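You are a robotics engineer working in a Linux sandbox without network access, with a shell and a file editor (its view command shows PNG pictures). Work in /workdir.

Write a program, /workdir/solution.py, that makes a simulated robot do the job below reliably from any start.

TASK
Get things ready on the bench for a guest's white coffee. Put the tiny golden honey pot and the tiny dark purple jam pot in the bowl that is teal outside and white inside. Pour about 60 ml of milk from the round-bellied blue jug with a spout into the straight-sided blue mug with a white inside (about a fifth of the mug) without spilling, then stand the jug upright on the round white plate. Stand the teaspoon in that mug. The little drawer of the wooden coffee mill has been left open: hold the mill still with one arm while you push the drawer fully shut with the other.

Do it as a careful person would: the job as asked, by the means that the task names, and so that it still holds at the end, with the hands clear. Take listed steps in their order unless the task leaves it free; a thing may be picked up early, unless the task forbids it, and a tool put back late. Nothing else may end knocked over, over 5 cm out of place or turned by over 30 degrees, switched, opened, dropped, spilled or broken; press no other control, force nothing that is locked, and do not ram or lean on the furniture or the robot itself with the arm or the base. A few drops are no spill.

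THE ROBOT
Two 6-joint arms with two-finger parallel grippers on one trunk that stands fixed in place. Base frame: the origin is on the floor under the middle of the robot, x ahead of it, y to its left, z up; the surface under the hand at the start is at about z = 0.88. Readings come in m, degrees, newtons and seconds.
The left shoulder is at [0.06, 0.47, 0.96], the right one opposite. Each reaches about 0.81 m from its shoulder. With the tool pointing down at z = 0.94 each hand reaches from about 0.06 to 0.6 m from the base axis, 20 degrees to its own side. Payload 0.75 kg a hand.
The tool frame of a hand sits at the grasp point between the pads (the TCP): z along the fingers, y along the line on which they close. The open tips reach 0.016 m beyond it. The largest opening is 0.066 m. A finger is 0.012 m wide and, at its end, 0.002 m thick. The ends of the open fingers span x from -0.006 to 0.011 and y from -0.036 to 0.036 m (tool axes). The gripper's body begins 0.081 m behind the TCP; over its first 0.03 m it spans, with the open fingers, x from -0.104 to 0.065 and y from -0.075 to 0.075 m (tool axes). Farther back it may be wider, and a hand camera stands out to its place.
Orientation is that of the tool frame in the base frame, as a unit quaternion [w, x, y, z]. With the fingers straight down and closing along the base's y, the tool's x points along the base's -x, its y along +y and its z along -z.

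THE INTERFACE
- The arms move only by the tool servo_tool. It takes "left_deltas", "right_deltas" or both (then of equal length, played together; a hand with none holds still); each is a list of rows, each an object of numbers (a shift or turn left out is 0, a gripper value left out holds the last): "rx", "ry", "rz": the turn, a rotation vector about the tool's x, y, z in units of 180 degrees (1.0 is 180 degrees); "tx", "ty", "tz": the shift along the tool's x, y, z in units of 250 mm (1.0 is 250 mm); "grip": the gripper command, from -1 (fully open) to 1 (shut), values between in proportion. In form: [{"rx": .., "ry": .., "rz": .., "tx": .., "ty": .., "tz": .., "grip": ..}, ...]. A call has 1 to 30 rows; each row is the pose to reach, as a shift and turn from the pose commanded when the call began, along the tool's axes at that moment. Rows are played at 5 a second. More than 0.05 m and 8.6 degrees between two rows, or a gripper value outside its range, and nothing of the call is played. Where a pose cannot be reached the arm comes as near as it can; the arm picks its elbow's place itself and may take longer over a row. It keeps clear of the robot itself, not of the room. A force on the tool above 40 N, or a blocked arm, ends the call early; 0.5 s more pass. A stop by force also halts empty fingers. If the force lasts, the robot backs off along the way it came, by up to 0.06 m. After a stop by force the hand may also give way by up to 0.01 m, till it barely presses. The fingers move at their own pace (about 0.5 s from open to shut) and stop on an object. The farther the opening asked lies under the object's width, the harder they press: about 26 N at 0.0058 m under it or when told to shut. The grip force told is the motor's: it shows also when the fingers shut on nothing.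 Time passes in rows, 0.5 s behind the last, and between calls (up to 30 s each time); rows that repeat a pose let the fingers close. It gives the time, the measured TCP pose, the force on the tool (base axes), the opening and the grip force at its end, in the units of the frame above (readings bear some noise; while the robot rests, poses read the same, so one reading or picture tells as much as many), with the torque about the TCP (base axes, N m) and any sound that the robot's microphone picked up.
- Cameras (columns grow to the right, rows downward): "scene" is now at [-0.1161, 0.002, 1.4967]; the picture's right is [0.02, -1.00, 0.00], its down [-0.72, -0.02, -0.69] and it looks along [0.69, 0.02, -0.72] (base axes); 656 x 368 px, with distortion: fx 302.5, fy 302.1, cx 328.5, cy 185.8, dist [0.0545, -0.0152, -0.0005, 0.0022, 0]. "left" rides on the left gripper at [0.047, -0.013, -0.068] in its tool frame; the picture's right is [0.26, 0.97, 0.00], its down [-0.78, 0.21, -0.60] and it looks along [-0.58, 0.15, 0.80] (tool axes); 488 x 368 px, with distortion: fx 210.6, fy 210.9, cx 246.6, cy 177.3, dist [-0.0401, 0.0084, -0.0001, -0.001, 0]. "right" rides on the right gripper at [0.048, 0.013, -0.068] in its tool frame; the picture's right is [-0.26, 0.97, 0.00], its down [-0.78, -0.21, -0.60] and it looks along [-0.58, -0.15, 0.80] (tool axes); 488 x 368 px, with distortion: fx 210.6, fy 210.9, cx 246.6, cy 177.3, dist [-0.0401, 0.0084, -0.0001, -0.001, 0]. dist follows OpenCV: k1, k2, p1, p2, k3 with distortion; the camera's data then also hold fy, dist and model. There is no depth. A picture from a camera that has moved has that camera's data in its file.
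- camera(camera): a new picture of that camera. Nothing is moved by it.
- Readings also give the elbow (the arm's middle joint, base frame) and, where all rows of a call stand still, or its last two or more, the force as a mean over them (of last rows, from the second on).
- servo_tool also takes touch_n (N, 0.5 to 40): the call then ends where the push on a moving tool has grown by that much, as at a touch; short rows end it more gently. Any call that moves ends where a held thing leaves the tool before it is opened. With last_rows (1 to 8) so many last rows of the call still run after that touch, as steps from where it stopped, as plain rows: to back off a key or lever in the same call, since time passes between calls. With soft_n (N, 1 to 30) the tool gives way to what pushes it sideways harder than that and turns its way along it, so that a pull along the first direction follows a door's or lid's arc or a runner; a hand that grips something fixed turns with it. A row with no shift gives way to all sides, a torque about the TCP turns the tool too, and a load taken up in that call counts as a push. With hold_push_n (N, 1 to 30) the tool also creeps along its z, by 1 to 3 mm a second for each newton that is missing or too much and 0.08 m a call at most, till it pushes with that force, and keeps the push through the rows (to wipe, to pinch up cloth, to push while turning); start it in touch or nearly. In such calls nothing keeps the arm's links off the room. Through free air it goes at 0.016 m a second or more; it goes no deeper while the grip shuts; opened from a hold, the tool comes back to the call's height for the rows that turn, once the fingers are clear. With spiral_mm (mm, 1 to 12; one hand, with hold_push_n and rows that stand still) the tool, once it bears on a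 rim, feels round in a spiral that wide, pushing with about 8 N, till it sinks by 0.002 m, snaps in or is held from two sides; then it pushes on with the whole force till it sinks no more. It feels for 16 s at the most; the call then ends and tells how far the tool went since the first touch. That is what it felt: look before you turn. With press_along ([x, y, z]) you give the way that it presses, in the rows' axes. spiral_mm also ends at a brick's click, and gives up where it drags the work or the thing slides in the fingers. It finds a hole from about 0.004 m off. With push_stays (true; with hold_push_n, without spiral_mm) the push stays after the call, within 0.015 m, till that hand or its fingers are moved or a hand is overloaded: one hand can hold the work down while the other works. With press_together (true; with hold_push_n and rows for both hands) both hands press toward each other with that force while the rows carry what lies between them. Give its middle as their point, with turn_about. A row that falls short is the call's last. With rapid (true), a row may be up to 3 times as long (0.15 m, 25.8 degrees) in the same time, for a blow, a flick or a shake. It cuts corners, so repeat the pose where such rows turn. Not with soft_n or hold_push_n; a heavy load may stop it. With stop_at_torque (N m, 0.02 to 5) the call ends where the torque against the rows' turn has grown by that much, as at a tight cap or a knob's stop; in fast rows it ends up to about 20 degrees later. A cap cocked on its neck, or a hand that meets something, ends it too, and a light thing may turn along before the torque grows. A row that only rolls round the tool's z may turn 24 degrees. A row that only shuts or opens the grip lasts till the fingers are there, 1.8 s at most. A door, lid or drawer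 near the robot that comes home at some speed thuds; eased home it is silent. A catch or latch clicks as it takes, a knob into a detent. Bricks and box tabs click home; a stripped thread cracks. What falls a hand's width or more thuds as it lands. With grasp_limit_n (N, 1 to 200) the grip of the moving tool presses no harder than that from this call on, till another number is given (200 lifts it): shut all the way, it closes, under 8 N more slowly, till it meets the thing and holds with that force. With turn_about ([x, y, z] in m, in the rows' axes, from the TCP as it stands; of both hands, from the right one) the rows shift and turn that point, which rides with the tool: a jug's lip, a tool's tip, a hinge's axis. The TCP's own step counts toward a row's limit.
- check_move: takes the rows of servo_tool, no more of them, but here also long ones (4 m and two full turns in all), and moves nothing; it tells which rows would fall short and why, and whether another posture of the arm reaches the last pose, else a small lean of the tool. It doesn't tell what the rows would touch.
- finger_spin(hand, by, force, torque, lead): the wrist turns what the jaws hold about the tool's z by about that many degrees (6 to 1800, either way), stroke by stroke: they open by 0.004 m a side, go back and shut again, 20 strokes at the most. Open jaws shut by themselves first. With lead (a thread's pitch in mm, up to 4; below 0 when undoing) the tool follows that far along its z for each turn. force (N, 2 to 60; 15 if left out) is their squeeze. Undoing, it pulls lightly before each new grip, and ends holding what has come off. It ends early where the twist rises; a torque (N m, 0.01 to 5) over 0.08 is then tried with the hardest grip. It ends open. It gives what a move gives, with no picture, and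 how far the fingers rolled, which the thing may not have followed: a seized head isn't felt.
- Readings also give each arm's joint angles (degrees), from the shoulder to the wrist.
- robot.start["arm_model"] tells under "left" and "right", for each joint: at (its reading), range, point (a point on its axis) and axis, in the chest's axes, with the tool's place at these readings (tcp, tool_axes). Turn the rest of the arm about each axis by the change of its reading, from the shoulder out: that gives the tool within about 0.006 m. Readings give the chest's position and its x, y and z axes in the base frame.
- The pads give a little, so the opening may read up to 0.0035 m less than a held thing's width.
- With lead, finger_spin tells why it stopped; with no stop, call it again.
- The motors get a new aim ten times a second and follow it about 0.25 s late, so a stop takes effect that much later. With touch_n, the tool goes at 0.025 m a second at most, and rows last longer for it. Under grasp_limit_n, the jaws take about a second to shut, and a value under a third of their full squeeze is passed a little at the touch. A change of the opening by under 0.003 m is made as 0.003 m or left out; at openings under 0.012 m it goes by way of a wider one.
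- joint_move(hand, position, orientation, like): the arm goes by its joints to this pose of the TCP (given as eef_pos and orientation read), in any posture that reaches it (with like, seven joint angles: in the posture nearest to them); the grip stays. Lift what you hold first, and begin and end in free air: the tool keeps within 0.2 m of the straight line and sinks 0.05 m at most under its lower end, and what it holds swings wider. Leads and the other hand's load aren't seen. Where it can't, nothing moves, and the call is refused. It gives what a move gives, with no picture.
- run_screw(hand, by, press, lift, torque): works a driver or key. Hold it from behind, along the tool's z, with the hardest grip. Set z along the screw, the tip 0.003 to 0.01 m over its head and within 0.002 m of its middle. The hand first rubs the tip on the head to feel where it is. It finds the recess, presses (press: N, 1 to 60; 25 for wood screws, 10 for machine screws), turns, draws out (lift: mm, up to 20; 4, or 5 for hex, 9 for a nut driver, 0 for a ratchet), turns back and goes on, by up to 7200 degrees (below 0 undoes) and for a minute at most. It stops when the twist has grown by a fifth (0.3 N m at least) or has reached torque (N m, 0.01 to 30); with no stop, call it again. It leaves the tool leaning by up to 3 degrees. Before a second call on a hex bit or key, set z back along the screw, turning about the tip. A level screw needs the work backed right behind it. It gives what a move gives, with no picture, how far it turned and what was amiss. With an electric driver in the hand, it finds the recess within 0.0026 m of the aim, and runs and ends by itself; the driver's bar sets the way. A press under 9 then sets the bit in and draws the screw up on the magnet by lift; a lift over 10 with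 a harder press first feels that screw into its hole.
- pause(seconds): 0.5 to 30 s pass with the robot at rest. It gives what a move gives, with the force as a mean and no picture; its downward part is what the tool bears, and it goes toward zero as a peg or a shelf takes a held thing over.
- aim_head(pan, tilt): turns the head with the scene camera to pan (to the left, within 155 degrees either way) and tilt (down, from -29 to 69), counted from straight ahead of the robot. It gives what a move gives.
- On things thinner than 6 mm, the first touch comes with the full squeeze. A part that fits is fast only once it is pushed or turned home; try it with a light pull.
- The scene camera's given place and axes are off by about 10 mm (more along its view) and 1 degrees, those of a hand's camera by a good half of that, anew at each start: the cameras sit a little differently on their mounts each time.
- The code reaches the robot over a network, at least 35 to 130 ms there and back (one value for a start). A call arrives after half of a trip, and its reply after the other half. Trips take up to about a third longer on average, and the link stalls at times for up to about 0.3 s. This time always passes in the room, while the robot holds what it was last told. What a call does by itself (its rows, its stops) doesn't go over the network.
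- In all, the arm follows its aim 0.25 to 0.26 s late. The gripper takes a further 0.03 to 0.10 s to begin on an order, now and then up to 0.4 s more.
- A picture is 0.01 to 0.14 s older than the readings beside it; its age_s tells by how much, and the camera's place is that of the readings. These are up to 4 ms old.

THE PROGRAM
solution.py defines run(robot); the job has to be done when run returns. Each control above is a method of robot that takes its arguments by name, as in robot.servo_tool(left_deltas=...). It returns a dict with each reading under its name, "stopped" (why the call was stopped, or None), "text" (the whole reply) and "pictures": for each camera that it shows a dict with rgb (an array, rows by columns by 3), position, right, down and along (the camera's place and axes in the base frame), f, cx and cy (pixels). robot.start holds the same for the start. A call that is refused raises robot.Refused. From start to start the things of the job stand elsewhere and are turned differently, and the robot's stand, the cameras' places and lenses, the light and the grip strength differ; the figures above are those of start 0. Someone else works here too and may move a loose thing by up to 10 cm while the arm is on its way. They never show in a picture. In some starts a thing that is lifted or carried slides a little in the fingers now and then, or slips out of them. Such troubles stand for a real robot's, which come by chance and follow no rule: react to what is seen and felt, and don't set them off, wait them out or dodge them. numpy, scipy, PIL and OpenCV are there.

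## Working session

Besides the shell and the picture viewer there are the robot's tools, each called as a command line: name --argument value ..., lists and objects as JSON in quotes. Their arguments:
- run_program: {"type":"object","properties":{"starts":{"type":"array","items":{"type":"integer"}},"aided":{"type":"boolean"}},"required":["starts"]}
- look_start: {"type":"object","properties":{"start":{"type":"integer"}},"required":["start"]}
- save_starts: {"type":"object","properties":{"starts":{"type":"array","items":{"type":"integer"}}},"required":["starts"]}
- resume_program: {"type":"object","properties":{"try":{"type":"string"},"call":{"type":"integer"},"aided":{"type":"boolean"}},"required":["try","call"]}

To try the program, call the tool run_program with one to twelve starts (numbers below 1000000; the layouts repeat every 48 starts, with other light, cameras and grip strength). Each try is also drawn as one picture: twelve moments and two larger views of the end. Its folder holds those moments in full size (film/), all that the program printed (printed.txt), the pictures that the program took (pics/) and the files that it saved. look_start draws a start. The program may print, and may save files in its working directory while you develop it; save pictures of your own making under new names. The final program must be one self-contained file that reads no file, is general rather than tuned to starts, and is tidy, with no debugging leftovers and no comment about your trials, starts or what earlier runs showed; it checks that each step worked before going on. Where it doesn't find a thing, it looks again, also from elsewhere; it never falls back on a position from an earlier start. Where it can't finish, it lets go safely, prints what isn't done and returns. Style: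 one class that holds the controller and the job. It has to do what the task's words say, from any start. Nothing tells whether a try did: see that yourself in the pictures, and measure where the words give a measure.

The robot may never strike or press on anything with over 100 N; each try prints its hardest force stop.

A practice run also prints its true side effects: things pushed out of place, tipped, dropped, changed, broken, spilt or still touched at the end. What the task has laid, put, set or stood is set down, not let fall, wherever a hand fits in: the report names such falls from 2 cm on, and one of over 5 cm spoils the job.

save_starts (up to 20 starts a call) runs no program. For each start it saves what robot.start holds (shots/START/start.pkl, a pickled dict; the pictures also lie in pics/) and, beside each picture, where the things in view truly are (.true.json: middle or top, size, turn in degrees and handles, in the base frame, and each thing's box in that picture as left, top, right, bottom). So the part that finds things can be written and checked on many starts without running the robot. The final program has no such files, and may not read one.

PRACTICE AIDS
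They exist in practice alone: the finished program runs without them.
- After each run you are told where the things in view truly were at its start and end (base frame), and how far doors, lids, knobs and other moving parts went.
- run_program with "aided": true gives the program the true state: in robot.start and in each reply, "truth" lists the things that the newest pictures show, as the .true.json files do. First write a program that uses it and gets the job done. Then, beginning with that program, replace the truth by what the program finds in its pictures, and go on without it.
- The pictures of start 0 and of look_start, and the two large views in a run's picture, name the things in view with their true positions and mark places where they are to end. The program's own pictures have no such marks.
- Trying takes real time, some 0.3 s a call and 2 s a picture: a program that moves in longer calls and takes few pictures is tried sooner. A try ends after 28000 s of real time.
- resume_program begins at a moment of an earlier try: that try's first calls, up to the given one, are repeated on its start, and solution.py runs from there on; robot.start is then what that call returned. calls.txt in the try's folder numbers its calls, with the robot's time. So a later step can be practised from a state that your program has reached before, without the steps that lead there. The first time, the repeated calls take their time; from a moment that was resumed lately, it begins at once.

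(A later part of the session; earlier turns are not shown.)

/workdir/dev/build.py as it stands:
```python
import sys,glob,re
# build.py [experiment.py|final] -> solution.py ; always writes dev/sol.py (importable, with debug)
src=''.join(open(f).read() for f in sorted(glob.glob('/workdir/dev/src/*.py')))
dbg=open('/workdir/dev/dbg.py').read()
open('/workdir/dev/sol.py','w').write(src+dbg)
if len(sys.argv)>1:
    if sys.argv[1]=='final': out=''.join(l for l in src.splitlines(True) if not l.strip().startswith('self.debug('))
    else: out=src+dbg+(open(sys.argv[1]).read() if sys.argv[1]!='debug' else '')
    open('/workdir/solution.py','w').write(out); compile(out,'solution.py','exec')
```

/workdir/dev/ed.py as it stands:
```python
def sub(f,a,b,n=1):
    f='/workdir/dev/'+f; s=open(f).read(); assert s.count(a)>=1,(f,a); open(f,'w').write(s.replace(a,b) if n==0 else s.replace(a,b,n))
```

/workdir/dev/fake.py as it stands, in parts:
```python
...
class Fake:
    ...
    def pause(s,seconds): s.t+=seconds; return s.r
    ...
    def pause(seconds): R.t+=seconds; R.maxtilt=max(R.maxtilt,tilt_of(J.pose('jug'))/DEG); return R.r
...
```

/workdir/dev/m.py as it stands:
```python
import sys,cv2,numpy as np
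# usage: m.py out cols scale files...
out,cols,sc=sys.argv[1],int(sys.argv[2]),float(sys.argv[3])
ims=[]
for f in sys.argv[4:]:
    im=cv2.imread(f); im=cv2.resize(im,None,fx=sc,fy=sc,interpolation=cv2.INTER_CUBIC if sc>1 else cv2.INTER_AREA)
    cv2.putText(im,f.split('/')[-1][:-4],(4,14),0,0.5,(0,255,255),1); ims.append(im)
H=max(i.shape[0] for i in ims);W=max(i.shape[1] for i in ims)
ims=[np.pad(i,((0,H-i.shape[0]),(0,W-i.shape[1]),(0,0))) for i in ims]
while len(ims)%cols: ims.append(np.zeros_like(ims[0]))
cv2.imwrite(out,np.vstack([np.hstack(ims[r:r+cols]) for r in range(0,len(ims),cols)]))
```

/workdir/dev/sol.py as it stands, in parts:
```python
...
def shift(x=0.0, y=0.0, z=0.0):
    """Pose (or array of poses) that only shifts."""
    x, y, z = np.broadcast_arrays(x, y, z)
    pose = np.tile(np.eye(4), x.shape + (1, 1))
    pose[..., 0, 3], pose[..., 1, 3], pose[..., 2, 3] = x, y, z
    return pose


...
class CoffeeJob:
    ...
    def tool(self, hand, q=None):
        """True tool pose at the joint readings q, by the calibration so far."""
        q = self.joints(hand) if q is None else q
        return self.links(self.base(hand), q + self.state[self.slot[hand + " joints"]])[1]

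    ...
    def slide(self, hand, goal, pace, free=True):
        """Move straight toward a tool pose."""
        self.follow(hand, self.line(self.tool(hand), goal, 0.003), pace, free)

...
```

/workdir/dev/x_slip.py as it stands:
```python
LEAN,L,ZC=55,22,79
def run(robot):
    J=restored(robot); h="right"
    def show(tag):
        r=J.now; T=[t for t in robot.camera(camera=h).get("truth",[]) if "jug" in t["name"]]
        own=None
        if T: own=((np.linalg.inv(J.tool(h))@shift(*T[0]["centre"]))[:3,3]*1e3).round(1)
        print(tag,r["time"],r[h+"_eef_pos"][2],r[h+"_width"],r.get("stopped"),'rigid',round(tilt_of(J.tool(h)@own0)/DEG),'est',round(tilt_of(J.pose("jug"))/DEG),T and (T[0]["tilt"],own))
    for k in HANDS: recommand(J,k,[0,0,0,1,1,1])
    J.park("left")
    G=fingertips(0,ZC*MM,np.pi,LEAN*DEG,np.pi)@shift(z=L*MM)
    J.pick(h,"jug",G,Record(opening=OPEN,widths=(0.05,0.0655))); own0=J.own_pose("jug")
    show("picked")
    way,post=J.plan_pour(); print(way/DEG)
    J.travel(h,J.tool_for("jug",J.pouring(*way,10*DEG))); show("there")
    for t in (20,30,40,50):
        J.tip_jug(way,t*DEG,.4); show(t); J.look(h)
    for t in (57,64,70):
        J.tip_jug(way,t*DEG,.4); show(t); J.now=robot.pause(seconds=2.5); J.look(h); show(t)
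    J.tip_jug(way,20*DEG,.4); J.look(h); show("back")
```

```bash
cd /workdir/dev; cat src/c_vision.py
```

```text
    # ------------------------------------------------------------------ pictures

    def colour_maps(self, camera, rgb):
        """How much each pixel is of each colour, judged against the colour of the bench."""
        logs = np.log(cv2.GaussianBlur(rgb.astype(np.float32), (0, 0), 0.7) + 4)
        tone = np.dstack([logs[..., 0] - logs[..., 1], logs[..., 2] - logs[..., 1], logs[..., 1]])
        bench = self.bench_colour.get(camera, np.array([0.33, -0.54, 4.7]))
        some = tone[::4, ::4].reshape(-1, 3)
        for window in (1,) if camera in self.bench_colour else (2, 1.5, 1):
            alike = (np.abs(some - bench) < (0.07 * window, 0.13 * window, 0.7)).all(1)
            if alike.mean() > 0.05:
                bench = np.median(some[alike], 0)
        self.bench_colour.setdefault(camera, bench)
        red, blue, light = cv2.split(tone - bench.astype(np.float32))
        maps = {"blue": ramp(blue - np.clip(-1.6 * red, 0, 0.55), 0.08, 0.22) * ramp(red, 0.2, 0.08),
                "teal": ramp(red, -0.33, -0.45) * ramp(blue, 0.75, 0.6) * ramp(blue, 0, 0.15),
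                "gold": ramp(blue + 0.7 * np.maximum(red, 0), -0.12, -0.32) * ramp(red, -0.3, -0.15)}
        maps["white"] = (ramp(blue, 0.16, 0.3) * ramp(red, -0.05, -0.15) * ramp(light, -1.0, -0.6)
                         * (1 - maps["blue"]) * (1 - maps["teal"]))
        maps["wood"] = ramp(red, 0.1, 0.2) * (1 - maps["gold"])
        maps["purple"] = maps["wood"] * ramp(blue, -0.25, 0) * ramp(light, -0.6, -0.9)
        maps["dark"] = ramp(light, -0.6, -1.1) * ramp(red, 0.3, 0.15) * ramp(blue, 0.85, 0.7)
        maps["bench"] = ramp(np.abs(red + 0.5 * blue), 0.14, 0.07) * ramp(np.abs(blue - 0.05), 0.33, 0.2)
        small = cv2.medianBlur(np.ascontiguousarray(rgb[::2, ::2]), 11 if camera == "scene" else 41)
        odd = logs - np.log(cv2.resize(small, rgb.shape[1::-1]).astype(np.float32) + 4)
        odd = np.hypot(2.5 * np.maximum(odd[..., 2] - odd[..., 0], 0), np.maximum(np.abs(odd[..., 1]) - 0.2, 0))
        sharp = np.hypot(*np.gradient(cv2.GaussianBlur(logs, (0, 0), 0.8), axis=(0, 1))).max(2)
        sharp = cv2.morphologyEx(ramp(sharp, 0.03, 0.07), cv2.MORPH_CLOSE, cv2.getStructuringElement(cv2.MORPH_ELLIPSE, (13, 13)))
        maps["steel"] = np.maximum(ramp(odd, 0.2, 0.55), 1 - maps["bench"]) * cv2.erode(sharp, None)
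        return maps

    def view(self, camera, picture=None):
        """Take a picture and prepare it for fitting."""
        if picture is None:
            picture = self.robot.camera(camera=camera)["pictures"][camera]
        given = np.eye(4)
        given[:3] = np.array([picture[key] for key in ("right", "down", "along", "position")]).T
        given[:3, :3] = Rotation.from_matrix(given[:3, :3]).as_matrix()
        if camera in HANDS:
            q = self.joints(camera)
            given = self.mount[camera] = np.linalg.inv(self.read_tool(camera, q)) @ given
            travel = min(1.0, np.abs(q - self.last_view.get(camera, q)).max() / (20 * DEG) + 0.2)
            self.loosen(camera + " base", 0.7 * travel, 0.1 * travel)
            self.last_view[camera] = q
        rgb = picture["rgb"]
        view = Record(camera=camera, given=given, lens=picture, size=rgb.shape[:2],
                      maps=self.colour_maps(camera, rgb),
                      shade=np.sqrt(cv2.GaussianBlur(rgb.astype(np.float32), (0, 0), 0.6) + 2) / 4)
        self.aim(view)
        self.calibrate(view)
        return view

    def camera_pose(self, view):
        pose = view.given @ nudge(self.state[self.slot[view.camera]])
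        return self.tool(view.camera) @ pose if view.camera in HANDS else pose

    def aim(self, view):
        """Bring a view's camera pose up to date with the calibration."""
        view.pose = self.camera_pose(view)
        view.back = np.linalg.inv(view.pose)

    @staticmethod
    def project(view, points):
        x, y, z = moved(view.back, points).T
        x, y = x / np.maximum(z, 0.01), y / np.maximum(z, 0.01)
        lens = view.lens
        k1, k2, p1, p2 = lens.get("dist", np.zeros(4))[:4]
        square = np.minimum(x * x + y * y, 3)
        gain = 1 + k1 * square + k2 * square ** 2 + 2 * (p1 * y + p2 * x)
        return np.c_[lens["cx"] + lens["f"] * (x * gain + p2 * square),
                     lens["cy"] + lens.get("fy", lens["f"]) * (y * gain + p1 * square)]

    @staticmethod
    def sample(image, pixels):
        pixels = pixels.astype(np.float32)
        return cv2.remap(image, pixels[..., 0], pixels[..., 1], cv2.INTER_LINEAR)

    def hulls(self, view, name, pose, pieces=None):
        """The picture outlines of a thing's convex pieces."""
        result, eye = [], (view.pose - pose)[:3, 3] @ pose[:3, :3]
        for colour, points in self.things[name].pieces if pieces is None else pieces:
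            edge_on = np.ptp(points[:, 2]) == 0 and eye[2] - points[0, 2] < 0.2 * np.hypot(*eye[:2])
            points = moved(pose, points)
            if edge_on or moved(view.back, points)[:, 2].min() < 0.012:
                colour = "any"
            pixels = self.project(view, points)
            corners = cv2.convexHull(pixels.astype(np.float32), returnPoints=False)[:, 0]
            pixels = pixels[corners]
            if (pixels.max(0) > 0).all() and (pixels.min(0) < view.size[::-1]).all():
                if moved(view.back, points)[:, 2].max() > 0.02:
                    result.append(Record(name=name, colour=colour, points=points[corners], pixels=pixels))
        return result

    def finger_hulls(self, view, side):
        """The outlines of a finger in its own hand's camera: the tip, and the rest as a screen."""
        tip = [[-2.3, 0, 16], [7.5, 0, 16], [7.5, 1, 16], [-2.3, 1, 16]]
        middle = [[-8.3, 0, -15], [10, 0, -15], [14.4, 12.7, -15], [-8, 12.7, -15]]
        root = [[-18, -1, -55], [16, -1, -55], [27, 32, -55], [-18, 32, -55]]
        pieces = [(colour, (np.array(points) * MM + (0, self.width(view.camera) / 2, 0)) * (1, side, 1))
                  for colour, points in (("dark", tip + middle), ("any", middle + root))]
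        return self.hulls(view, "fingers", self.tool(view.camera), pieces)

    @staticmethod
    def paint(hulls, size, origin=0.0, scale=1.0):
        labels = np.full(size, -1, np.int16)
        for i, hull in enumerate(hulls):
            cv2.fillConvexPoly(labels, np.int32((hull.pixels - origin) * scale * 8), i, shift=3)
        return labels

    def screen(self, view, fingers=True):
        """The pixels that the robot's own parts may hide."""
        hidden = np.zeros(view.size, np.uint8)
        for hand in HANDS:
            if hand != view.camera:
                centres, radii = self.arm_balls(hand, self.joints(hand), self.width(hand))
                depths = moved(view.back, centres)[:, 2]
                for pixel, depth, radius in zip(self.project(view, centres), depths, radii):
                    if depth > 0.04:
                        cv2.circle(hidden, tuple(map(int, pixel)), int(view.lens["f"] * (1.15 * radius + 0.003) / depth), 1, -1)
            elif fingers:
                own = self.paint(self.finger_hulls(view, 1) + self.finger_hulls(view, -1), view.size)
                hidden |= cv2.dilate(np.uint8(own >= 0), np.ones((9, 9)))
        return hidden > 0

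    def range_to(self, view, name, pose):
        """A thing's distance from the camera, for the order of drawing; flat things go first."""
        if name == "drawer":
            pose = pose @ shift(y=-0.05)
        far = np.linalg.norm(pose[:2, 3] - view.pose[:2, 3])
        under = {"plate": 1.0, "bowl": 0.06, "spoon": 0.05}.get(name, 0.0)
        return -1.0 if self.things[name].holder in HANDS else far + under

    def scenery(self, view, names):
        """The outlines of these things from far to near, each with its range."""
        hulls = []
        for name in names:
            pose = self.pose(name)
            for hull in self.hulls(view, name, pose):
                hull.range = self.range_to(view, name, pose)
                hulls.append(hull)
        return sorted(hulls, key=lambda hull: -hull.range)

    def ranges(self, view, names):
        """For each pixel, the range of the nearest of these things."""
        hulls = self.scenery(view, names)
        return np.array([hull.range for hull in hulls] + [9.0], np.float32)[self.paint(hulls, view.size)]

    def match(self, view, hulls, reach, hidden):
        """Slide outlines over the picture to where they fit best.

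        Gives the step in pixels, a score up to 1, the share and the pixels in sight, and the pixels explained.
        """
        coloured = [hull for hull in hulls if hull.colour != "any"]
        nothing = Record(step=np.zeros(2), score=0.0, share=0.0, area=0.0, explained=0.0)
        if not coloured:
            return nothing
        pixels = np.concatenate([hull.pixels for hull in coloured])
        low, high = np.maximum(pixels.min(0), -150), np.minimum(pixels.max(0), np.add(view.size[::-1], 150))
        area = min(np.prod(high - low), 2 * sum(cv2.contourArea(np.float32(hull.pixels)) for hull in coloured))
        scale = min(1.0, 36 / np.sqrt(area + 1))
        origin, size, pad = low - 5 / scale, np.int32((high - low) * scale + 11), int(np.ceil(reach * scale))
        colours = np.array([hull.colour for hull in hulls] + ["none"])[self.paint(hulls, size[::-1], origin, scale)]
        body = (colours != "none") & (colours != "any")
        if not body.any():
            return nothing
        window = np.c_[np.eye(2) * scale, pad - origin * scale]

        def cut(image):
            return cv2.warpAffine(image, window, tuple(size + 2 * pad))

        def total(image, mask):
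            return cv2.matchTemplate(image, np.float32(mask), cv2.TM_CCORR)

        clear = cut(np.uint8(~hidden)).astype(np.float32)
        score, weights, explained = 0.0, 0.0, 0.0
        for colour in np.unique(colours[body]):
            inside = colours == colour
            around = (cv2.dilate(np.uint8(inside), np.ones((7, 7))) > 0) & ~inside & (colours != "any")
            amount = cut(view.maps[colour]) * clear
            found, visible = total(amount, inside), total(clear, inside)
            stray = (total(amount, around) + 0.03 * around.sum()) / (total(clear, around) + 0.06 * around.sum() + 1e-3)
            weight = inside.sum() ** 0.25
            score += weight * (found / (visible + 0.05 * inside.sum()) - stray)
            weights += weight
            explained += 2.5 * found - visible
        best = np.unravel_index(np.argmax(score), score.shape)
        in_sight = total(clear, body)[best]
        return Record(step=(np.array(best[::-1]) - pad) / scale, score=1.1 * score[best] / weights,
                      share=in_sight / body.sum(), area=in_sight / scale ** 2, explained=explained[best] / scale ** 2)

    def outline(self, view, hulls, hidden):
        """Points along the visible colour borders: hull, place in the room, pixel and normal."""
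        labels = self.paint(hulls, view.size)
        colours = np.unique([hull.colour for hull in hulls] + ["none"], return_inverse=True)[1]
        rows = [np.zeros((0, 8))]
        for i, hull in enumerate(hulls):
            if hull.colour == "any":
                continue
            sides = np.roll(hull.pixels, -1, 0) - hull.pixels
            lengths = np.hypot(*sides.T) + 1e-9
            marks = np.r_[0, np.cumsum(lengths)]
            along = np.arange(1.5, marks[-1], 3.0)
            side = np.searchsorted(marks, along) - 1
            share = ((along - marks[side]) / lengths[side])[:, None]
            pixels = hull.pixels[side] + sides[side] * share
            normals = sides[side][:, ::-1] * (1, -1) / lengths[side, None]
            points = hull.points[side] * (1 - share) + np.roll(hull.points, -1, 0)[side] * share
            found = np.c_[np.full(len(side), i), points, pixels, normals]
            found = found[((pixels > 4) & (pixels < np.add(view.size[::-1], -5))).all(1)]
            inner, outer = (tuple(np.int32(found[:, 4:6] + found[:, 6:] * step + 0.5).T[::-1]) for step in (-1, 1.6))
            rows.append(found[(colours[labels[inner]] == colours[i]) & (colours[labels[outer]] != colours[i])
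                              & (labels[outer] < i) & ~hidden[outer]])
        rows = np.concatenate(rows)
        return rows[:, 0].astype(int), rows[:, 1:4], rows[:, 4:6], rows[:, 6:]

    def edges(self, view, colours, pixels, normals, reach):
        """Along each normal, the nearby edge where the colour ends, and the trust in it."""
        steps = np.arange(-reach - 3, reach + 3.1, 0.5)
        lines = pixels[:, None] + normals[:, None] * steps[:, None]
        shade = sum(self.sample(view.shade, lines + side * normals[:, None, ::-1] * (1, -1)) for side in (-1, 0, 1)) / 3
        slope = np.linalg.norm(shade[:, 8:-4] - shade[:, 4:-8], axis=2)
        amount = np.zeros(lines.shape[:2])
        for colour in np.unique(colours):
            amount[colours == colour] = self.sample(view.maps[colour], lines[colours == colour])
        sums = np.cumsum(amount, 1)
        drop = (sums[:, 5:-7] - sums[:, :-12] - sums[:, 12:] + sums[:, 7:-5]) / 5
        steps, rows = steps[6:-6], np.arange(len(pixels))
        merit = np.minimum(slope, 1.5) * np.clip(drop + 0.15, 0, 0.7) * np.exp(-0.8 * (steps / reach) ** 2)
        best = np.clip(merit.argmax(1), 1, len(steps) - 2)
        for _ in range(2):
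            best = np.clip(best + np.argmax([slope[rows, best + k] for k in (-1, 0, 1)], 0) - 1, 1, len(steps) - 2)
        before, peak, after = (slope[rows, best + k] for k in (-1, 0, 1))
        offset = steps[best] + 0.25 * np.clip((before - after) / np.minimum(before - 2 * peak + after, -1e-6), -1, 1)
        return pixels + normals * offset[:, None], ramp(peak, 0.15, 0.5) * ramp(drop[rows, best], 0.02, 0.35)

    def slopes(self, view, names, points, normals):
        """How far points of things move along their picture normals with each entry of the state."""
        here = self.project(view, points)
        push = np.stack([((self.project(view, points + step * 1e-5) - here) * normals).sum(1) for step in np.eye(3)], 1) / 1e-5
        push = np.c_[push, np.cross(points, push)]
        result = -push @ self.sensitivity(lambda: self.camera_pose(view), self.blocks_of(view.camera))
        for name in np.unique(names):
            if name == "fingers":
                own = self.sensitivity(lambda: self.tool(view.camera), self.blocks_of(view.camera))
            else:
                own = self.sensitivity(lambda: self.pose(name), self.blocks_of(name))
            result[names == name] += push[names == name] @ own
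        return result

    def correct(self, view, prior, slopes, misses, weights, tolerance):
        """Robust Kalman step from the prior state; gives the new covariance and what is still missed."""
        misses = misses + slopes @ (self.state - prior)
        step = self.state - prior
        for width in (4, 2, 1.3, 1, 1):
            trust = weights / (1 + ((misses - slopes @ step) / (tolerance * width)) ** 2)
            gain = np.eye(len(prior)) + self.covariance @ (slopes.T @ (slopes * trust[:, None]))
            step = np.linalg.solve(gain, self.covariance @ (slopes.T @ (trust * misses)))
        self.state = prior + step
        self.aim(view)
        return np.linalg.solve(gain, self.covariance), misses - slopes @ step

    def spot(self, view, names):
        """Match things near where they are expected: their marks in the picture, and those that are gone."""
        hidden = self.screen(view, fingers="fingers" not in names)
        ranges = self.ranges(view, self.known())
        marks, gone = [], []
        for name in names:
            if name == "fingers":
                groups = [(self.finger_hulls(view, side), hidden) for side in (1, -1)]
            else:
                hulls = self.scenery(view, ["mill", "drawer"] if name == "mill" else [name])
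                groups = [(hulls, hidden | (ranges < min(hull.range for hull in hulls) - 1e-4))] if hulls else []
            for hulls, covered in groups:
                if not hulls:
                    continue
                point = np.mean([hull.points.mean(0) for hull in hulls[:1 if name == "fingers" else None]], 0)
                slopes = self.slopes(view, np.array([name] * 2), np.array([point] * 2), np.eye(2))
                reach = np.clip(3 * np.sqrt(np.diag(slopes @ self.covariance @ slopes.T).max()) + 3, 5, 50)
                fit = self.match(view, hulls, reach, covered)
                if (fit.share > 0.3 or fit.area > 5000) and fit.score > 0.38:
                    size = np.ptp(np.concatenate([hull.pixels for hull in hulls]), axis=0).min()
                    marks.append(Record(name=name, slopes=slopes, step=fit.step, score=fit.score,
                                        spread=(1.5 + 0.03 * min(size, 150)) / fit.share))
                elif fit.share > 0.6 and fit.score < 0.25:
                    gone.append(name)
                self.debug("spot", view, name, fit.step.round(), round(fit.score, 2), round(fit.share, 2), round(reach))
        return marks, gone

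    def fit(self, view, marks, prior):
        """Move the state from the prior to the marks and on to the edges; gives its covariance and how well things fit."""
        self.state = prior.copy()
        spread = np.repeat([mark.spread for mark in marks], 2)
        self.correct(view, prior, np.concatenate([mark.slopes for mark in marks]),
                     np.concatenate([mark.step for mark in marks]), spread ** -2, 2 * spread)
        spotted = [mark.name for mark in marks]
        spotted += ["drawer"] * ("mill" in spotted)
        hidden = self.screen(view, fingers="fingers" not in spotted)
        for reach in (8, 4, 3):
            if "fingers" in spotted:
                hulls = self.finger_hulls(view, 1) + self.finger_hulls(view, -1)
            else:
                hulls = self.scenery(view, [name for name in self.known() if name not in view.gone])
            for hull in hulls:
                hull.colour = hull.colour if hull.name in spotted else "any"
            index, points, pixels, normals = self.outline(view, hulls, hidden)
            if len(index) < 8:
                self.state = prior
                return self.covariance, {}
            owners, colours = (np.array([getattr(hull, key) for hull in hulls])[index] for key in ("name", "colour"))
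            found, trust = self.edges(view, colours, pixels, normals, reach)
            noise = np.hypot(0.4, 0.4 * MM * view.lens["f"] / moved(view.back, points)[:, 2])
            names, group, counts = np.unique(owners, return_inverse=True, return_counts=True)
            weights = trust * np.minimum(0.5, 14 / counts[group]) / noise ** 2
            covariance, left = self.correct(view, prior, self.slopes(view, owners, points, normals),
                                            ((found - self.project(view, points)) * normals).sum(1),
                                            weights, noise * (0.5 + reach / 4))
        shares = np.bincount(group, (trust > 0.2) & (np.abs(left) < 2 * noise + 0.5)) / counts
        return (covariance + covariance.T) / 2, dict(zip(names[counts > 8].tolist(), shares[counts > 8]))

    def register(self, view, names=None):
        """Fit the expected things to a view and update the state; notes which were seen or are gone."""
        if names is None:
            names = [name for name in self.known() if self.things[name].holder in (None,) + HANDS]
        prior = self.state.copy()
        self.aim(view)
        marks, view.gone = self.spot(view, names)
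        view.seen = {}
        while marks:
            covariance, seen = self.fit(view, marks, prior)
            misfits = [mark for mark in marks if seen.get(mark.name, 1) < np.clip(1 - mark.score, 0.2, 0.35)]
            if not misfits:
                self.covariance, view.seen = covariance, seen
                break
            worst = min(misfits, key=lambda mark: mark.score)
            marks, self.state = [mark for mark in marks if mark is not worst], prior
            view.gone.append(worst.name)
        self.aim(view)
        self.debug("register", view)
        return view

    def calibrate(self, view):
        """Find where a hand's camera sits from its open fingers, unless that is known or they fit badly."""
        if view.camera in self.uncalibrated and self.width(view.camera) > 0.9 * OPEN:
            state, covariance = self.state.copy(), self.covariance.copy()
            if self.register(view, ["fingers"]).seen.get("fingers", 0) > 0.75:
                self.uncalibrated.remove(view.camera)
            else:
                self.state, self.covariance = state, covariance
                self.aim(view)

    def others(self, name):
        return [other for other in self.known() if name not in (other, self.things[other].holder)]

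    def misleading(self, view, name):
        """The pixels that tell nothing about a thing: the robot's, and those of things that look alike."""
        self.aim(view)
        alike = [other for other in self.others(name) if name == "spoon" or {name, other} == {"jug", "mug"}]
        return self.screen(view) | (cv2.dilate(np.uint8(self.ranges(view, alike) < 9), np.ones((5, 5))) > 0)

    def trial(self, views, name):
        """A function that matches a standing thing to the views at a place and heading, and tells how it fits."""
        thing = self.things[name]
        pieces = thing.pieces[:6] if name == "mill" else thing.pieces
        if name == "mill":
            pieces = [("wood", moved(self.own_pose("drawer"), self.things["drawer"].pieces[0][1]))] + pieces
        covers = [(self.misleading(view, name), self.ranges(view, self.others(name))) for view in views]

        def attempt(place, angle, reach):
            pose = shift(place[0], place[1], BENCH) @ turn("z", angle)
            corners = moved(shift(place[0], place[1], BENCH + thing.blob[1] * MM), np.eye(3) * (MM, MM, 0))
            sums = np.array([0, 0, 0, 0, 1e-6])
            for view, (hidden, ranges) in zip(views, covers):
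                here = self.project(view, corners)
                per_metre = (here[:2] - here[2]).T / MM
                size = np.linalg.norm(per_metre) / 1.4 + 1
                fit = self.match(view, self.hulls(view, name, pose, pieces), min(reach * size, 60),
                                 hidden | (ranges < self.range_to(view, name, pose)))
                step = np.clip(np.linalg.lstsq(per_metre, fit.step, rcond=None)[0], -2 * reach, 2 * reach)
                weight = fit.share ** 2 * min(size / 400, 1.5)
                sums += weight * np.r_[step, fit.score, 0, 1]
                sums[3] += fit.explained / (size * thing.blob[2] * MM) ** 2
            score = sums[2] / (sums[4] + 0.15)
            return Record(place=place[:2] + sums[:2] / sums[4], angle=angle, score=score, explained=sums[3],
                          merit=sums[2] if name == "spoon" else score + 0.3 * sums[3])

        return attempt

    def stand(self, name, place, angle, doubt_mm=20):
        """Take a thing to be standing on the bench about there."""
        self.assume(name, shift(place[0], place[1], BENCH) @ turn("z", angle), (doubt_mm, doubt_mm, 0.2),
                    (0.05, 0.05, 12 if self.things[name].turns > 1 else 0))

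    def set_drawer(self, gap):
        self.assume("drawer", shift(y=-gap), (0, 2, 0), 0, holder="mill")

    def drawer_gap(self):
        return -self.own_pose("drawer")[1, 3]

    def measure_drawer(self, views):
        """Find the gap by which the drawer stands open, as the one that explains the views best."""
        mill, gaps, merits = self.pose("mill"), np.arange(0, DRAWER_TRAVEL, 0.003), []
        for gap in gaps:
            self.set_drawer(gap)
            merits.append(self.trial(views, "mill")(mill[:2, 3], heading_of(mill), 0).explained)
        self.debug("drawer", (np.array(merits) - max(merits)).round(2))
        self.set_drawer(gaps[np.argmax(merits)] + 0.003)
        for view in views:
            self.register(view, ["mill"])

    def blobs(self, views, name):
        """The likeliest places on the bench for a thing, by patches of its colour in the views."""
        colour, height, radius = self.things[name].blob
        xs, ys = np.arange(0.14, 0.72, 0.005), np.arange(-0.6, 0.62, 0.005)
        places = np.c_[grid(xs, ys).T, np.full(len(xs) * len(ys), BENCH + height * MM)]
        strength, weights = 0.0, 0.3
        for view in views:
            clear = np.float32(~self.misleading(view, name))
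            pixels = self.project(view, places).reshape(len(xs), len(ys), 2)
            amount, bench = (self.sample(view.maps[key] * clear, pixels) for key in (colour, "bench"))
            patch = cv2.GaussianBlur(amount, (0, 0), radius / 9) - cv2.GaussianBlur(amount, (0, 0), radius / 4)
            strength += patch * (cv2.GaussianBlur(bench, (0, 0), 7) ** 2 if radius < 30 else 1)
            weights += cv2.GaussianBlur(self.sample(clear, pixels), (0, 0), 2)
        strength /= weights
        peaks = ((strength >= cv2.dilate(strength, np.ones((7, 7)))) & (strength > 0.003)).ravel()
        places = places[peaks][np.argsort(-strength.ravel()[peaks])]
        return places[self.distance(places * (1, 1, 0) + (0, 0, BENCH + 0.012), self.others(name), clutter=False) > 0.008]

    def search(self, views, name):
        """Look for a thing standing anywhere on the bench; tells whether it was found."""
        thing, attempt, fits = self.things[name], self.trial(views, name), []
        for place in self.blobs(views, name)[:12 if thing.turns == 1 else 7]:
            angles = np.arange(0, thing.turns, 2) * 2 * np.pi / thing.turns
            fit = max((attempt(place, angle, 0.008 + 0.4 * thing.blob[2] * MM) for angle in angles), key=lambda f: f.merit)
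            angles = fit.angle + np.arange(-3, 4) * np.pi / thing.turns if thing.turns > 1 else angles
            fits.append(max((attempt(fit.place, angle, 0.006) for angle in angles), key=lambda f: f.merit))
            self.debug("candidate", name, round(fits[-1].score, 2), round(fits[-1].merit, 2), fits[-1].place.round(3), round(fits[-1].angle / DEG))
        best = max(fits, key=lambda f: f.score, default=None)
        if best is None or best.score < thing.sure:
            return False
        self.stand(name, best.place, best.angle)
        return True

    def orient(self, views, name):
        """Try all headings of a fitted thing on the views, and fit it anew if another is better."""
        pose, attempt = self.pose(name), self.trial(views, name)
        angles = heading_of(pose) + np.arange(36) * 10 * DEG
        merits = np.array([attempt(pose[:2, 3], angle, 0).explained for angle in angles])
        self.debug("orient", name, round(angles[0] / DEG), (merits - merits[0]).round(2))
        if merits.max() > merits[0] + 0.05:
            self.stand(name, pose[:2, 3], angles[merits.argmax()], 6)
            for view in views:
                self.register(view, [name])

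    def locate(self, views):
        """Find whatever is unknown or has moved, in a view of the head and views of the hands."""
        for name in self.register(views[0]).gone:
            self.things[name].pose = None
        lost = [name for name, thing in self.things.items() if thing.pose is None and thing.blob]
        large = [name for name in lost if self.things[name].blob[2] > 30]
        if "mill" in lost:
            self.set_drawer(0.75 * DRAWER_TRAVEL)
        for names, usable in ((large, views[:1]), (lost, views)):
            found = [name for name in names if self.things[name].pose is None and self.search(usable, name)]
            self.register(views[0], found)
            for view in views[1:]:
                self.register(view)
            for name in set(found) & set(large):
                if self.things[name].turns > 1:
                    self.orient(views, name)
        if "mill" in self.known():
            self.measure_drawer(views)
```

```bash
cd /workdir/dev; cat mkres.py; python3 - <<'E'
from ed import sub
sub('x_slip.py','''    show("picked")
''','''    show("picked")
    J.slide(h,shift(z=.08)@J.tool(h),.4); show("high"); J.now=robot.pause(seconds=1); show("high")
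''')
E
python3 mkres.py 021_start138 28 x_slip.py
```

```text
# mkres.py run snap-index experiment.py : builds solution.py = sol + embedded snapshot + experiment
import sys,pickle,base64,subprocess,zlib
S=pickle.load(open(f'/workdir/runs/{sys.argv[1]}/snap.pkl','rb')); k=int(sys.argv[2])
s=[x for x in S if x['i']==k][0]; s=dict(s); s['mount']={x['camera']:x['given'] for x in S if x['camera']!='scene'}
print('call',s['n'],'time',s['now']['time'])
pre='''
import base64,zlib
def restored(robot):
    s=pickle.loads(zlib.decompress(base64.b64decode(%r)))
    LOG[0]=open("log.txt","w"); J=CoffeeJob(Spy(robot)); J.now=s["now"]; J.state=s["state"]; J.covariance=np.float64(s["covariance"]); J.bench_colour=s["bench"]; J.mount=s["mount"]; J.uncalibrated=set()
    for n,(p,h) in s["things"].items(): J.things[n].pose,J.things[n].holder=p,h; J.things[n].taken_from=None
    for h in HANDS:
        q=J.joints(h); J.opening[h]=0 if J.held(h) else J.width(h); J.least_width[h]=.001
    J.bench_front=min(J.pose(n)[0,3] for n in J.known())
    return J
def recommand(J,h,rising):
    J.rising[h]=np.array(rising,bool); q=J.joints(h); J.place_joints(h,q-J.lag(h,q,J.rising[h]))
''' % base64.b64encode(zlib.compress(pickle.dumps(s)))
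open('/tmp/x.py','w').write(pre+open(sys.argv[3]).read()); subprocess.run(['python3','/workdir/dev/build.py','/tmp/x.py'])
call 50 time 52.8
```

resume_program --try "021_start138" --call 50 --aided true

```text
start 138: the program ran to its end; ended at 107 s after 53 calls; force stops 0; side effects: milk jug is still touched; milk jug does not stay where it was left; picture: runs/028_start138/film.png
truly, at the start (base frame, m): small honey pot middle [0.355, 0.187, 0.9], turned 73.0 degrees; bowl top [0.486, 0.419, 0.887], turned 179.0 degrees; small jam pot middle [0.467, 0.308, 0.9], turned 94.0 degrees; milk jug middle [0.358, 0.011, 0.93], turned -106.0 degrees; blue mug middle [0.461, -0.13, 0.924], turned 180.0 degrees; plate top [0.46, -0.31, 0.885], turned 0.0 degrees; coffee mill middle [0.591, 0.072, 0.978], turned -152.0 degrees; coffee mill drawer middle [0.558, 0.134, 0.921], slid to 0.06 (shut 0.0, open 0.075); teaspoon middle [0.37, -0.15, 0.887], turned -90.0 degrees; coffee mill crank middle [0.538, 0.044, 1.101], turned to 0.0 degrees (shut 0.0, open 360.0); plate middle [0.46, -0.31, 0.891], turned 0.0 degrees; teal breakfast bowl middle [0.486, 0.419, 0.911], turned 179.0 degrees; orange half middle [0.631, 0.238, 0.912], turned 8.0 degrees
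truly, at the end (base frame, m): small honey pot middle [0.472, 0.433, 0.908], turned 148.0 degrees; bowl top [0.486, 0.419, 0.887], turned 179.0 degrees; small jam pot middle [0.501, 0.403, 0.91], turned 138.0 degrees; milk jug middle [0.511, -0.202, 0.993], turned -67.0 degrees; blue mug middle [0.457, -0.122, 0.924], turned -176.0 degrees; plate top [0.46, -0.31, 0.885], turned 0.0 degrees; coffee mill middle [0.591, 0.072, 0.978], turned -152.0 degrees; coffee mill drawer middle [0.558, 0.134, 0.921], slid to 0.06 (shut 0.0, open 0.075); teaspoon middle [0.37, -0.15, 0.887], turned -90.0 degrees; lettuce leaf middle [0.628, -0.22, 0.894], turned -89.0 degrees; lettuce leaf middle [0.627, -0.128, 0.894], turned -92.0 degrees; plate middle [0.46, -0.31, 0.891], turned 0.0 degrees; tray of washed lettuce middle [0.665, -0.22, 0.892], turned -90.0 degrees; lettuce leaf middle [0.629, -0.313, 0.893], turned -90.0 degrees; lettuce leaf middle [0.702, -0.22, 0.892], turned -85.0 degrees; lettuce leaf middle [0.702, -0.128, 0.892], turned -82.0 degrees
truly, parts that move: coffee mill drawer slides from 0 (shut) to 75 (open) mm: 60 at the start, 60 to 60 on the way, 60 at the end; coffee mill crank turns from 0 (shut) to 360 (open) degrees: 0 at the start, 0 to 0 on the way, 0 at the end
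picked 70.5 0.975 0.0606 None rigid 1 est 1 (1, array([-31.2,  -2.9,  -3.6]))
high 72.7 1.0556 0.0606 None rigid 1 est 1 (1, array([-31.2,  -4. ,  -2.8]))
high 74.4 1.0569 0.0606 None rigid 1 est 1 (1, array([-30.9,  -3. ,  -2.4]))
[300.  -8.]
there 79.6 0.9919 0.0606 None rigid 12 est 12 (13, array([-26.4,   1. ,  -2.5]))
20 81.5 1.0072 0.0606 None rigid 19 est 19 (20, array([-26.7,   0.3,  -2.1]))
30 83.8 1.0141 0.0606 None rigid 30 est 30 (32, array([-28.5,   1. ,  -1.8]))
40 85.9 1.0175 0.0606 None rigid 40 est 40 (41, array([-27.5,   0.8,  -2.9]))
50 88.0 1.0145 0.0606 None rigid 50 est 50 (50, array([-27.2,   0.3,  -3.4]))
57 89.4 1.013 0.0606 None rigid 56 est 57 (58, array([-24.4,   0.9,  -2.1]))
57 92.6 1.0132 0.0606 None rigid 57 est 56 (58, array([-22.4,   0.7,  -2.3]))
64 94.0 1.0118 0.0604 None rigid 64 est 64 (65, array([-21.9,   1.2,  -3.4]))
64 97.2 1.0126 0.0604 None rigid 64 est 63 (65, array([-26.5,   1.1,  -3.2]))
70 99.2 1.0155 0.0604 None rigid 71 est 70 (72, array([-25.7,   1.6,  -4.8]))
70 102.4 1.016 0.0604 None rigid 71 est 71 (72, array([-25.9,   0.8,  -4.9]))
back 107.1 1.0038 0.0604 None rigid 21 est 20 (22, array([-28.2,   0.1,   0.2]))
```

```bash
cd /workdir; cat dev/dbg.py | head -90; grep -n "reg\|GONE" runs/027_start138/log.txt | cut -c1-220 | tail -22; echo; grep -c GONE runs/021_*/log.txt; grep GONE runs/021_*/log.txt | cut -c1-200 | head -40
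```

```text
import time, pickle
np.set_printoptions(suppress=True, linewidth=200)
VERBOSE = {"register", "note", "places", "settle", "clutter", "milk", "shot", "check"}
REC = []
LOG = [None]
def say(*a):
    if LOG[0] is None: print(*a)
    else: print(*a, file=LOG[0], flush=True)
SAVE = [True, 0]
def _overlay(self, view):
    im = cv2.resize(np.ascontiguousarray(view.lens["rgb"][:, :, ::-1]), None, fx=2, fy=2, interpolation=cv2.INTER_CUBIC)
    hulls = self.scenery(view, self.known())
    if view.camera in HANDS: hulls += self.finger_hulls(view, 1) + self.finger_hulls(view, -1)
    idx, pts, px, n = self.outline(view, hulls, self.screen(view, False))
    for i, p in zip(idx, px):
        im[int(p[1] * 2 + .5):int(p[1] * 2 + 2), int(p[0] * 2 + .5):int(p[0] * 2 + 2)] = (0, 255, 0) if hulls[i].name in view.seen or hulls[i].name == "fingers" else (0, 0, 255)
    return im
def _debug(self, kind, *a):
    if kind not in VERBOSE: return
    if kind == "register":
        view = a[0]; SAVE[1] += 1
        say(f"  [{SAVE[1]}] t={self.now['time']} cpu={time.process_time():.0f} {view.camera}", " ".join(f"{k}:{v:.2f}" for k, v in view.seen.items()), "GONE" if view.gone else "", *view.gone)
        if SAVE[0]: cv2.imwrite(f"ov_{SAVE[1]:03d}_{view.camera}.jpg", _overlay(self, view))
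    elif kind == "note": say(f" t={self.now['time']}", *a)
    elif kind == "milk":
        view, level, strength, clear = a
        say(f"  MILK [{SAVE[1]}] level {level/MM:.1f} ml {(level-MUG_FLOOR)*np.pi*MUG_RADIUS**2*1e6:.0f} strength {strength.max():.3f} lowest {6+clear.any(1).argmax()/2} clear {clear[34].mean():.2f} tilt {np.arccos(self.pose('jug')[2,2])/DEG:.1f}")
        REC.append(("milk", view.lens, view.pose, {n: self.pose(n) for n in self.known()}, self.misleading(view, "mug"))); pickle.dump(REC, open("rec.pkl", "wb"))
    elif kind == "shot":
        view = self.view(a[0]); view.seen = {}; SAVE[1] += 1; cv2.imwrite(f"ov_{SAVE[1]:03d}_shot_{a[1]}.jpg", _overlay(self, view))
        REC.append((a[1], view.lens, view.pose, {n: self.pose(n) for n in self.known()}, self.screen(view))); pickle.dump(REC, open("rec.pkl", "wb"))
    elif kind == "check":
        say(f"  CHECK [{SAVE[1]}] {a[1]} {a[2]:.3f}"); view = a[0]
        REC.append((a[1], view.lens, view.pose, {n: self.pose(n) for n in self.known()}, self.screen(view))); pickle.dump(REC, open("rec.pkl", "wb"))
    elif kind == "places": say("  places", *[f"{n}={(self.pose(n)[:2,3]*1e3).round()}/{heading_of(self.pose(n))/DEG:.0f}" for n in self.known()])
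    elif kind == "clutter":
        if SAVE[0]: cv2.imwrite("clutter.png", np.uint8(np.clip(self.clutter.gap * 3000, 0, 255))[::-1, ::-1])
    else: say("   ", kind, *[x.camera if isinstance(x, Record) else x for x in a])
CoffeeJob.debug = _debug

import copy
SNAP = []
_register = CoffeeJob.register
def _snap(self, view, names=None):
    if SAVE[0] and LOG[0] is not None:
        SNAP.append(dict(i=SAVE[1] + 1, n=getattr(self.robot, "n", 0), names=names, state=self.state.copy(), covariance=np.float32(self.covariance), camera=view.camera,
            given=view.given, lens={k: v for k, v in view.lens.items() if k != "rgb"}, bench=dict(self.bench_colour),
            things={n: (t.pose, t.holder) for n, t in self.things.items()}, now={k: v for k, v in self.now.items() if k not in ("pictures", "text", "truth", "arm_model")}))
    return _register(self, view, names)
CoffeeJob.register = _snap

class Spy:
    def __init__(s, robot): s.rb = robot; s.start = robot.start; s.Refused = robot.Refused; s.n = 0; s.watch = None; s.rec = []
    def __getattr__(s, name):
        def call(**k):
            r = getattr(s.rb, name)(**k); s.n += 1; s.rec.append((name, k, r if name != "camera" else dict(r, pictures={c: {a: b for a, b in p.items() if a != "rgb"} for c, p in r["pictures"].items()})))
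            if name != "camera":
                h = k.get("hand") or ("left" if "left_deltas" in k else "right")
                odd = [l for l in r["text"].splitlines() if not l.startswith(("time", "left_", "right_", "chest", "head pan")) and "joints allow" not in l and "truth" not in l]
                say(f"      #{s.n} {name[:5]} {h[0]} n={len(k.get(h + '_deltas', []))} t={r['time']} p={r[h + '_eef_pos']} w={r[h + '_width']} g={r[h + '_gripper_force']} F={r[h + '_ft_force']} q={np.delete(r[h + '_joint angles'], 2).round().astype(int).tolist()}", r["stopped"] or "", *odd)
            if name != "camera" and "truth" in s.start and s.watch:
                T = s.rb.camera(camera="scene").get("truth", [])
                say("        TRUE", *[f"{t['name'][-6:]} {t.get('centre')} y{t.get('yaw')} t{t.get('tilt')}" if "now" not in t else f"{t['name'][-6:]} {t['now']}" for t in T if s.watch in t["name"]])
            return r
        return call

def run(robot):
    LOG[0] = open("log.txt", "w")
    try: CoffeeJob(Spy(robot)).run()
    finally: pickle.dump(SNAP, open("snap.pkl", "wb"))
28:  [5] t=78.5 cpu=1 right jug:0.91 plate:1.00 spoon:0.77 GONE mug
42:  [12] t=103.2 cpu=2 right plate:0.58 spoon:0.62 GONE mug

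runs/021_start108/log.txt:4
runs/021_start114/log.txt:3
runs/021_start133/log.txt:2
runs/021_start138/log.txt:44
runs/021_start140/log.txt:3
runs/021_start147/log.txt:2
runs/021_start154/log.txt:6
runs/021_start173/log.txt:4
runs/021_start108/log.txt:  [24] t=28.1 cpu=6 left bowl:0.98 GONE honey
runs/021_start108/log.txt:  [29] t=44.6 cpu=7 left drawer:1.00 mill:0.74 GONE jam
runs/021_start108/log.txt:  [45] t=74.8 cpu=9 left bowl:1.00 GONE jam
runs/021_start108/log.txt:  [50] t=97.9 cpu=10 left jug:0.97 GONE mill
runs/021_start114/log.txt:  [29] t=55.7 cpu=7 left  GONE jam
runs/021_start114/log.txt:  [60] t=218.7 cpu=11 left spoon:0.63 GONE mug
runs/021_start114/log.txt:  [62] t=228.0 cpu=12 left plate:0.99 GONE spoon
runs/021_start133/log.txt:  [6] t=4.4 cpu=2 right drawer:0.10 mill:0.57 mug:0.84 plate:0.91 GONE bowl
runs/021_start133/log.txt:  [29] t=49.1 cpu=7 left bowl:0.95 jug:0.84 GONE jam
runs/021_start138/log.txt:  [18] t=29.8 cpu=6 left bowl:0.99 GONE honey
runs/021_start138/log.txt:  [22] t=38.1 cpu=6 left drawer:0.54 jam:0.83 jug:0.87 mill:0.92 mug:0.72 GONE spoon
runs/021_start138/log.txt:  [33] t=73.9 cpu=8 right plate:0.63 GONE jug
runs/021_start138/log.txt:  [35] t=105.0 cpu=8 right plate:1.00 GONE jug
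runs/021_start138/log.txt:  [44] t=205.1 cpu=10 left drawer:0.80 mill:0.87 plate:0.97 GONE mug
runs/021_start138/log.txt:  [110] t=278.2 cpu=27 left bowl:0.53 mill:0.77 mug:0.88 plate:0.56 GONE jug
runs/021_start138/log.txt:  [113] t=278.2 cpu=27 left bowl:0.52 mill:0.77 mug:0.88 plate:0.56 GONE jug
runs/021_start138/log.txt:  [120] t=278.2 cpu=28 left bowl:0.52 mill:0.78 mug:0.84 plate:0.55 GONE jug
runs/021_start138/log.txt:  [123] t=278.2 cpu=28 left bowl:0.53 mill:0.78 mug:0.85 plate:0.55 GONE jug
runs/021_start138/log.txt:  [130] t=278.2 cpu=29 left bowl:0.51 mill:0.80 mug:0.85 plate:0.56 GONE jug
runs/021_start138/log.txt:  [133] t=278.2 cpu=29 left bowl:0.52 mill:0.80 mug:0.85 plate:0.56 GONE jug
runs/021_start138/log.txt:  [140] t=278.2 cpu=30 left bowl:0.52 mill:0.78 mug:0.82 plate:0.59 GONE jug
runs/021_start138/log.txt:  [143] t=278.2 cpu=31 left bowl:0.51 mill:0.78 mug:0.82 plate:0.59 GONE jug
runs/021_start138/log.txt:  [150] t=278.2 cpu=32 left bowl:0.54 mill:0.78 mug:0.86 plate:0.57 GONE jug
runs/021_start138/log.txt:  [151] t=278.2 cpu=32 right bowl:0.75 drawer:0.58 mill:0.64 mug:0.94 spoon:0.79 GONE jug
runs/021_start138/log.txt:  [153] t=278.2 cpu=32 left bowl:0.55 mill:0.76 mug:0.86 plate:0.57 GONE jug
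runs/021_start138/log.txt:  [154] t=278.2 cpu=32 right bowl:0.77 drawer:0.58 mill:0.64 mug:0.94 spoon:0.76 GONE jug
runs/021_start138/log.txt:  [160] t=278.2 cpu=33 left bowl:0.53 mill:0.75 mug:0.86 plate:0.57 GONE jug
runs/021_start138/log.txt:  [163] t=278.2 cpu=33 left bowl:0.53 mill:0.75 mug:0.86 plate:0.57 GONE jug
runs/021_start138/log.txt:  [170] t=278.2 cpu=34 left bowl:0.51 mill:0.76 mug:0.85 plate:0.57 GONE jug
runs/021_start138/log.txt:  [173] t=278.2 cpu=35 left bowl:0.51 mill:0.76 mug:0.85 plate:0.57 GONE jug
runs/021_start138/log.txt:  [180] t=278.2 cpu=36 left bowl:0.54 mill:0.78 mug:0.85 plate:0.57 GONE jug
runs/021_start138/log.txt:  [183] t=278.2 cpu=36 left bowl:0.54 mill:0.78 mug:0.85 plate:0.55 GONE jug
runs/021_start138/log.txt:  [190] t=297.2 cpu=37 right spoon:0.72 GONE bowl
runs/021_start138/log.txt:  [201] t=335.6 cpu=39 left bowl:0.52 mill:0.75 mug:0.83 plate:0.59 GONE jug
runs/021_start138/log.txt:  [204] t=335.6 cpu=40 left bowl:0.52 mill:0.74 mug:0.84 plate:0.59 GONE jug
runs/021_start138/log.txt:  [209] t=344.5 cpu=42 right mug:0.94 GONE spoon
runs/021_start138/log.txt:  [212] t=351.0 cpu=43 left bowl:0.54 mill:0.76 mug:0.86 plate:0.62 GONE jug
runs/021_start138/log.txt:  [215] t=351.0 cpu=44 left bowl:0.54 mill:0.78 mug:0.86 plate:0.62 GONE jug
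runs/021_start138/log.txt:  [222] t=351.0 cpu=45 left bowl:0.53 mill:0.80 mug:0.84 plate:0.62 GONE jug
runs/021_start138/log.txt:  [225] t=351.0 cpu=45 left bowl:0.53 mill:0.80 mug:0.84 plate:0.62 GONE jug
```

```bash
cd /workdir; for s in 154 140 114 108; do echo == $s; grep -i "portion\|MILK\|pour plan" runs/021_start$s/log.txt | cut -c1-230; done
```

```text
== 154
 t=52.1 STEP pour the milk
 t=92.6 pour plan 0.0066 [320. -24.] [0.45  0.022 1.105]
  MILK [43] level 6.0 ml 0 strength 0.027 lowest 6.0 clear 1.00 tilt 36.0
 t=113.5 portion 54.0 53.6 0
  MILK [45] level 6.0 ml 0 strength 0.025 lowest 6.0 clear 1.00 tilt 31.2
 t=123.7 portion 62.6 62.5 0
  MILK [47] level 20.0 ml 49 strength 0.106 lowest 6.0 clear 1.00 tilt 32.4
 t=135.5 portion 71.5 71.7 49
  MILK [49] level 27.5 ml 75 strength 0.111 lowest 6.0 clear 1.00 tilt 34.4
 t=147.4 portion 73.9 74.1 75
== 140
 t=52.5 STEP pour the milk
 t=69.9 pour plan 0.0102 [330. -24.] [ 0.431 -0.025  1.064]
  MILK [39] level 15.0 ml 31 strength 0.013 lowest 6.0 clear 1.00 tilt 35.7
 t=91.1 portion 54.0 53.7 0
  MILK [41] level 15.0 ml 31 strength 0.016 lowest 6.0 clear 1.00 tilt 33.9
 t=101.0 portion 62.7 62.4 0
  MILK [43] level 8.5 ml 9 strength 0.058 lowest 6.0 clear 1.00 tilt 31.5
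 t=112.1 portion 71.4 71.2 9
  MILK [45] level 26.0 ml 70 strength 0.070 lowest 6.0 clear 1.00 tilt 34.0
 t=124.4 portion 80.2 80.1 70
== 114
 t=63.1 STEP pour the milk
 t=113.2 pour plan -0.003 [310. -32.] [0.503 0.019 1.105]
  MILK [46] level 6.0 ml 0 strength 0.017 lowest 6.0 clear 1.00 tilt 36.6
 t=152.0 portion 54.0 52.4 0
  MILK [48] level 8.5 ml 9 strength 0.076 lowest 6.0 clear 1.00 tilt 36.2
 t=164.5 portion 61.4 61.0 9
  MILK [50] level 21.0 ml 52 strength 0.076 lowest 6.0 clear 1.00 tilt 35.7
 t=176.4 portion 70.0 69.9 52
  MILK [52] level 24.5 ml 64 strength 0.077 lowest 6.0 clear 1.00 tilt 36.0
 t=189.3 portion 71.5 71.8 64
== 108
 t=79.4 STEP pour the milk
 t=132.6 pour plan 0.0083 [310. -16.] [0.468 0.034 1.149]
  MILK [62] level 6.0 ml 0 strength 0.033 lowest 6.0 clear 1.00 tilt 34.2
 t=154.6 portion 54.0 51.6 0
  MILK [64] level 6.0 ml 0 strength 0.035 lowest 6.0 clear 1.00 tilt 34.7
 t=165.4 portion 60.6 58.0 0
  MILK [66] level 18.5 ml 44 strength 0.084 lowest 6.0 clear 1.00 tilt 35.7
 t=176.5 portion 67.0 65.6 44
  MILK [68] level 24.0 ml 63 strength 0.086 lowest 6.0 clear 1.00 tilt 35.6
 t=187.7 portion 68.7 68.5 63
```

```bash
cd /workdir; grep "^  \[" runs/027_start138/log.txt | cut -c1-150; grep "^  \[" runs/028_start138/log.txt | cut -c1-150; python3 dev/m.py /tmp/a.png 4 0.36 runs/027_start138/ov_00[1-4]*.jpg runs/027_start138/ov_00[6-9]*.jpg runs/028_start138/ov_00[7-9]*.jpg runs/028_start138/ov_011*.jpg
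```

```text
  [1] t=63.9 cpu=0 right jug:0.98 mill:0.82 spoon:0.97 
  [2] t=66.9 cpu=0 right jug:0.99 mill:0.95 
  [3] t=68.8 cpu=1 right jug:0.97 mill:0.88 
  [4] t=71.7 cpu=1 right drawer:0.84 jug:0.96 mill:0.92 
  [5] t=78.5 cpu=1 right jug:0.91 plate:1.00 spoon:0.77 GONE mug
  [6] t=80.6 cpu=1 right jug:0.91 mug:0.34 spoon:0.75 
  [7] t=82.6 cpu=1 right mug:0.48 spoon:0.57 
  [8] t=84.7 cpu=1 right mug:0.59 spoon:0.56 
  [9] t=89.3 cpu=2 right mug:0.72 spoon:0.57 
  [10] t=93.9 cpu=2 right mug:0.45 plate:0.71 spoon:0.61 
  [11] t=98.5 cpu=2 right mug:0.41 plate:0.83 spoon:0.60 
  [12] t=103.2 cpu=2 right plate:0.58 spoon:0.62 GONE mug
  [1] t=63.6 cpu=0 right jug:0.98 mill:0.89 spoon:0.99 
  [2] t=66.4 cpu=0 right jug:0.98 mill:0.65 
  [3] t=67.6 cpu=1 right jug:0.97 mill:0.83 
  [4] t=70.5 cpu=1 right drawer:0.95 jug:0.95 mill:0.70 
  [5] t=81.5 cpu=1 right jug:0.90 plate:1.00 spoon:0.65 GONE mug
  [6] t=83.8 cpu=1 right jug:0.96 spoon:0.70 GONE mug
  [7] t=85.9 cpu=2 right jug:0.96 spoon:0.66 GONE mug
  [8] t=88.0 cpu=2 right jug:0.96 mug:0.49 spoon:0.59 
  [9] t=92.6 cpu=2 right jug:0.94 mug:0.63 spoon:0.54 
  [10] t=97.2 cpu=2 right jug:0.76 mug:0.47 plate:0.75 spoon:0.69 
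  [11] t=102.4 cpu=2 right jug:0.95 plate:0.93 spoon:0.62 GONE mug
  [12] t=107.1 cpu=2 right jug:0.90 plate:1.00 spoon:0.76 
```

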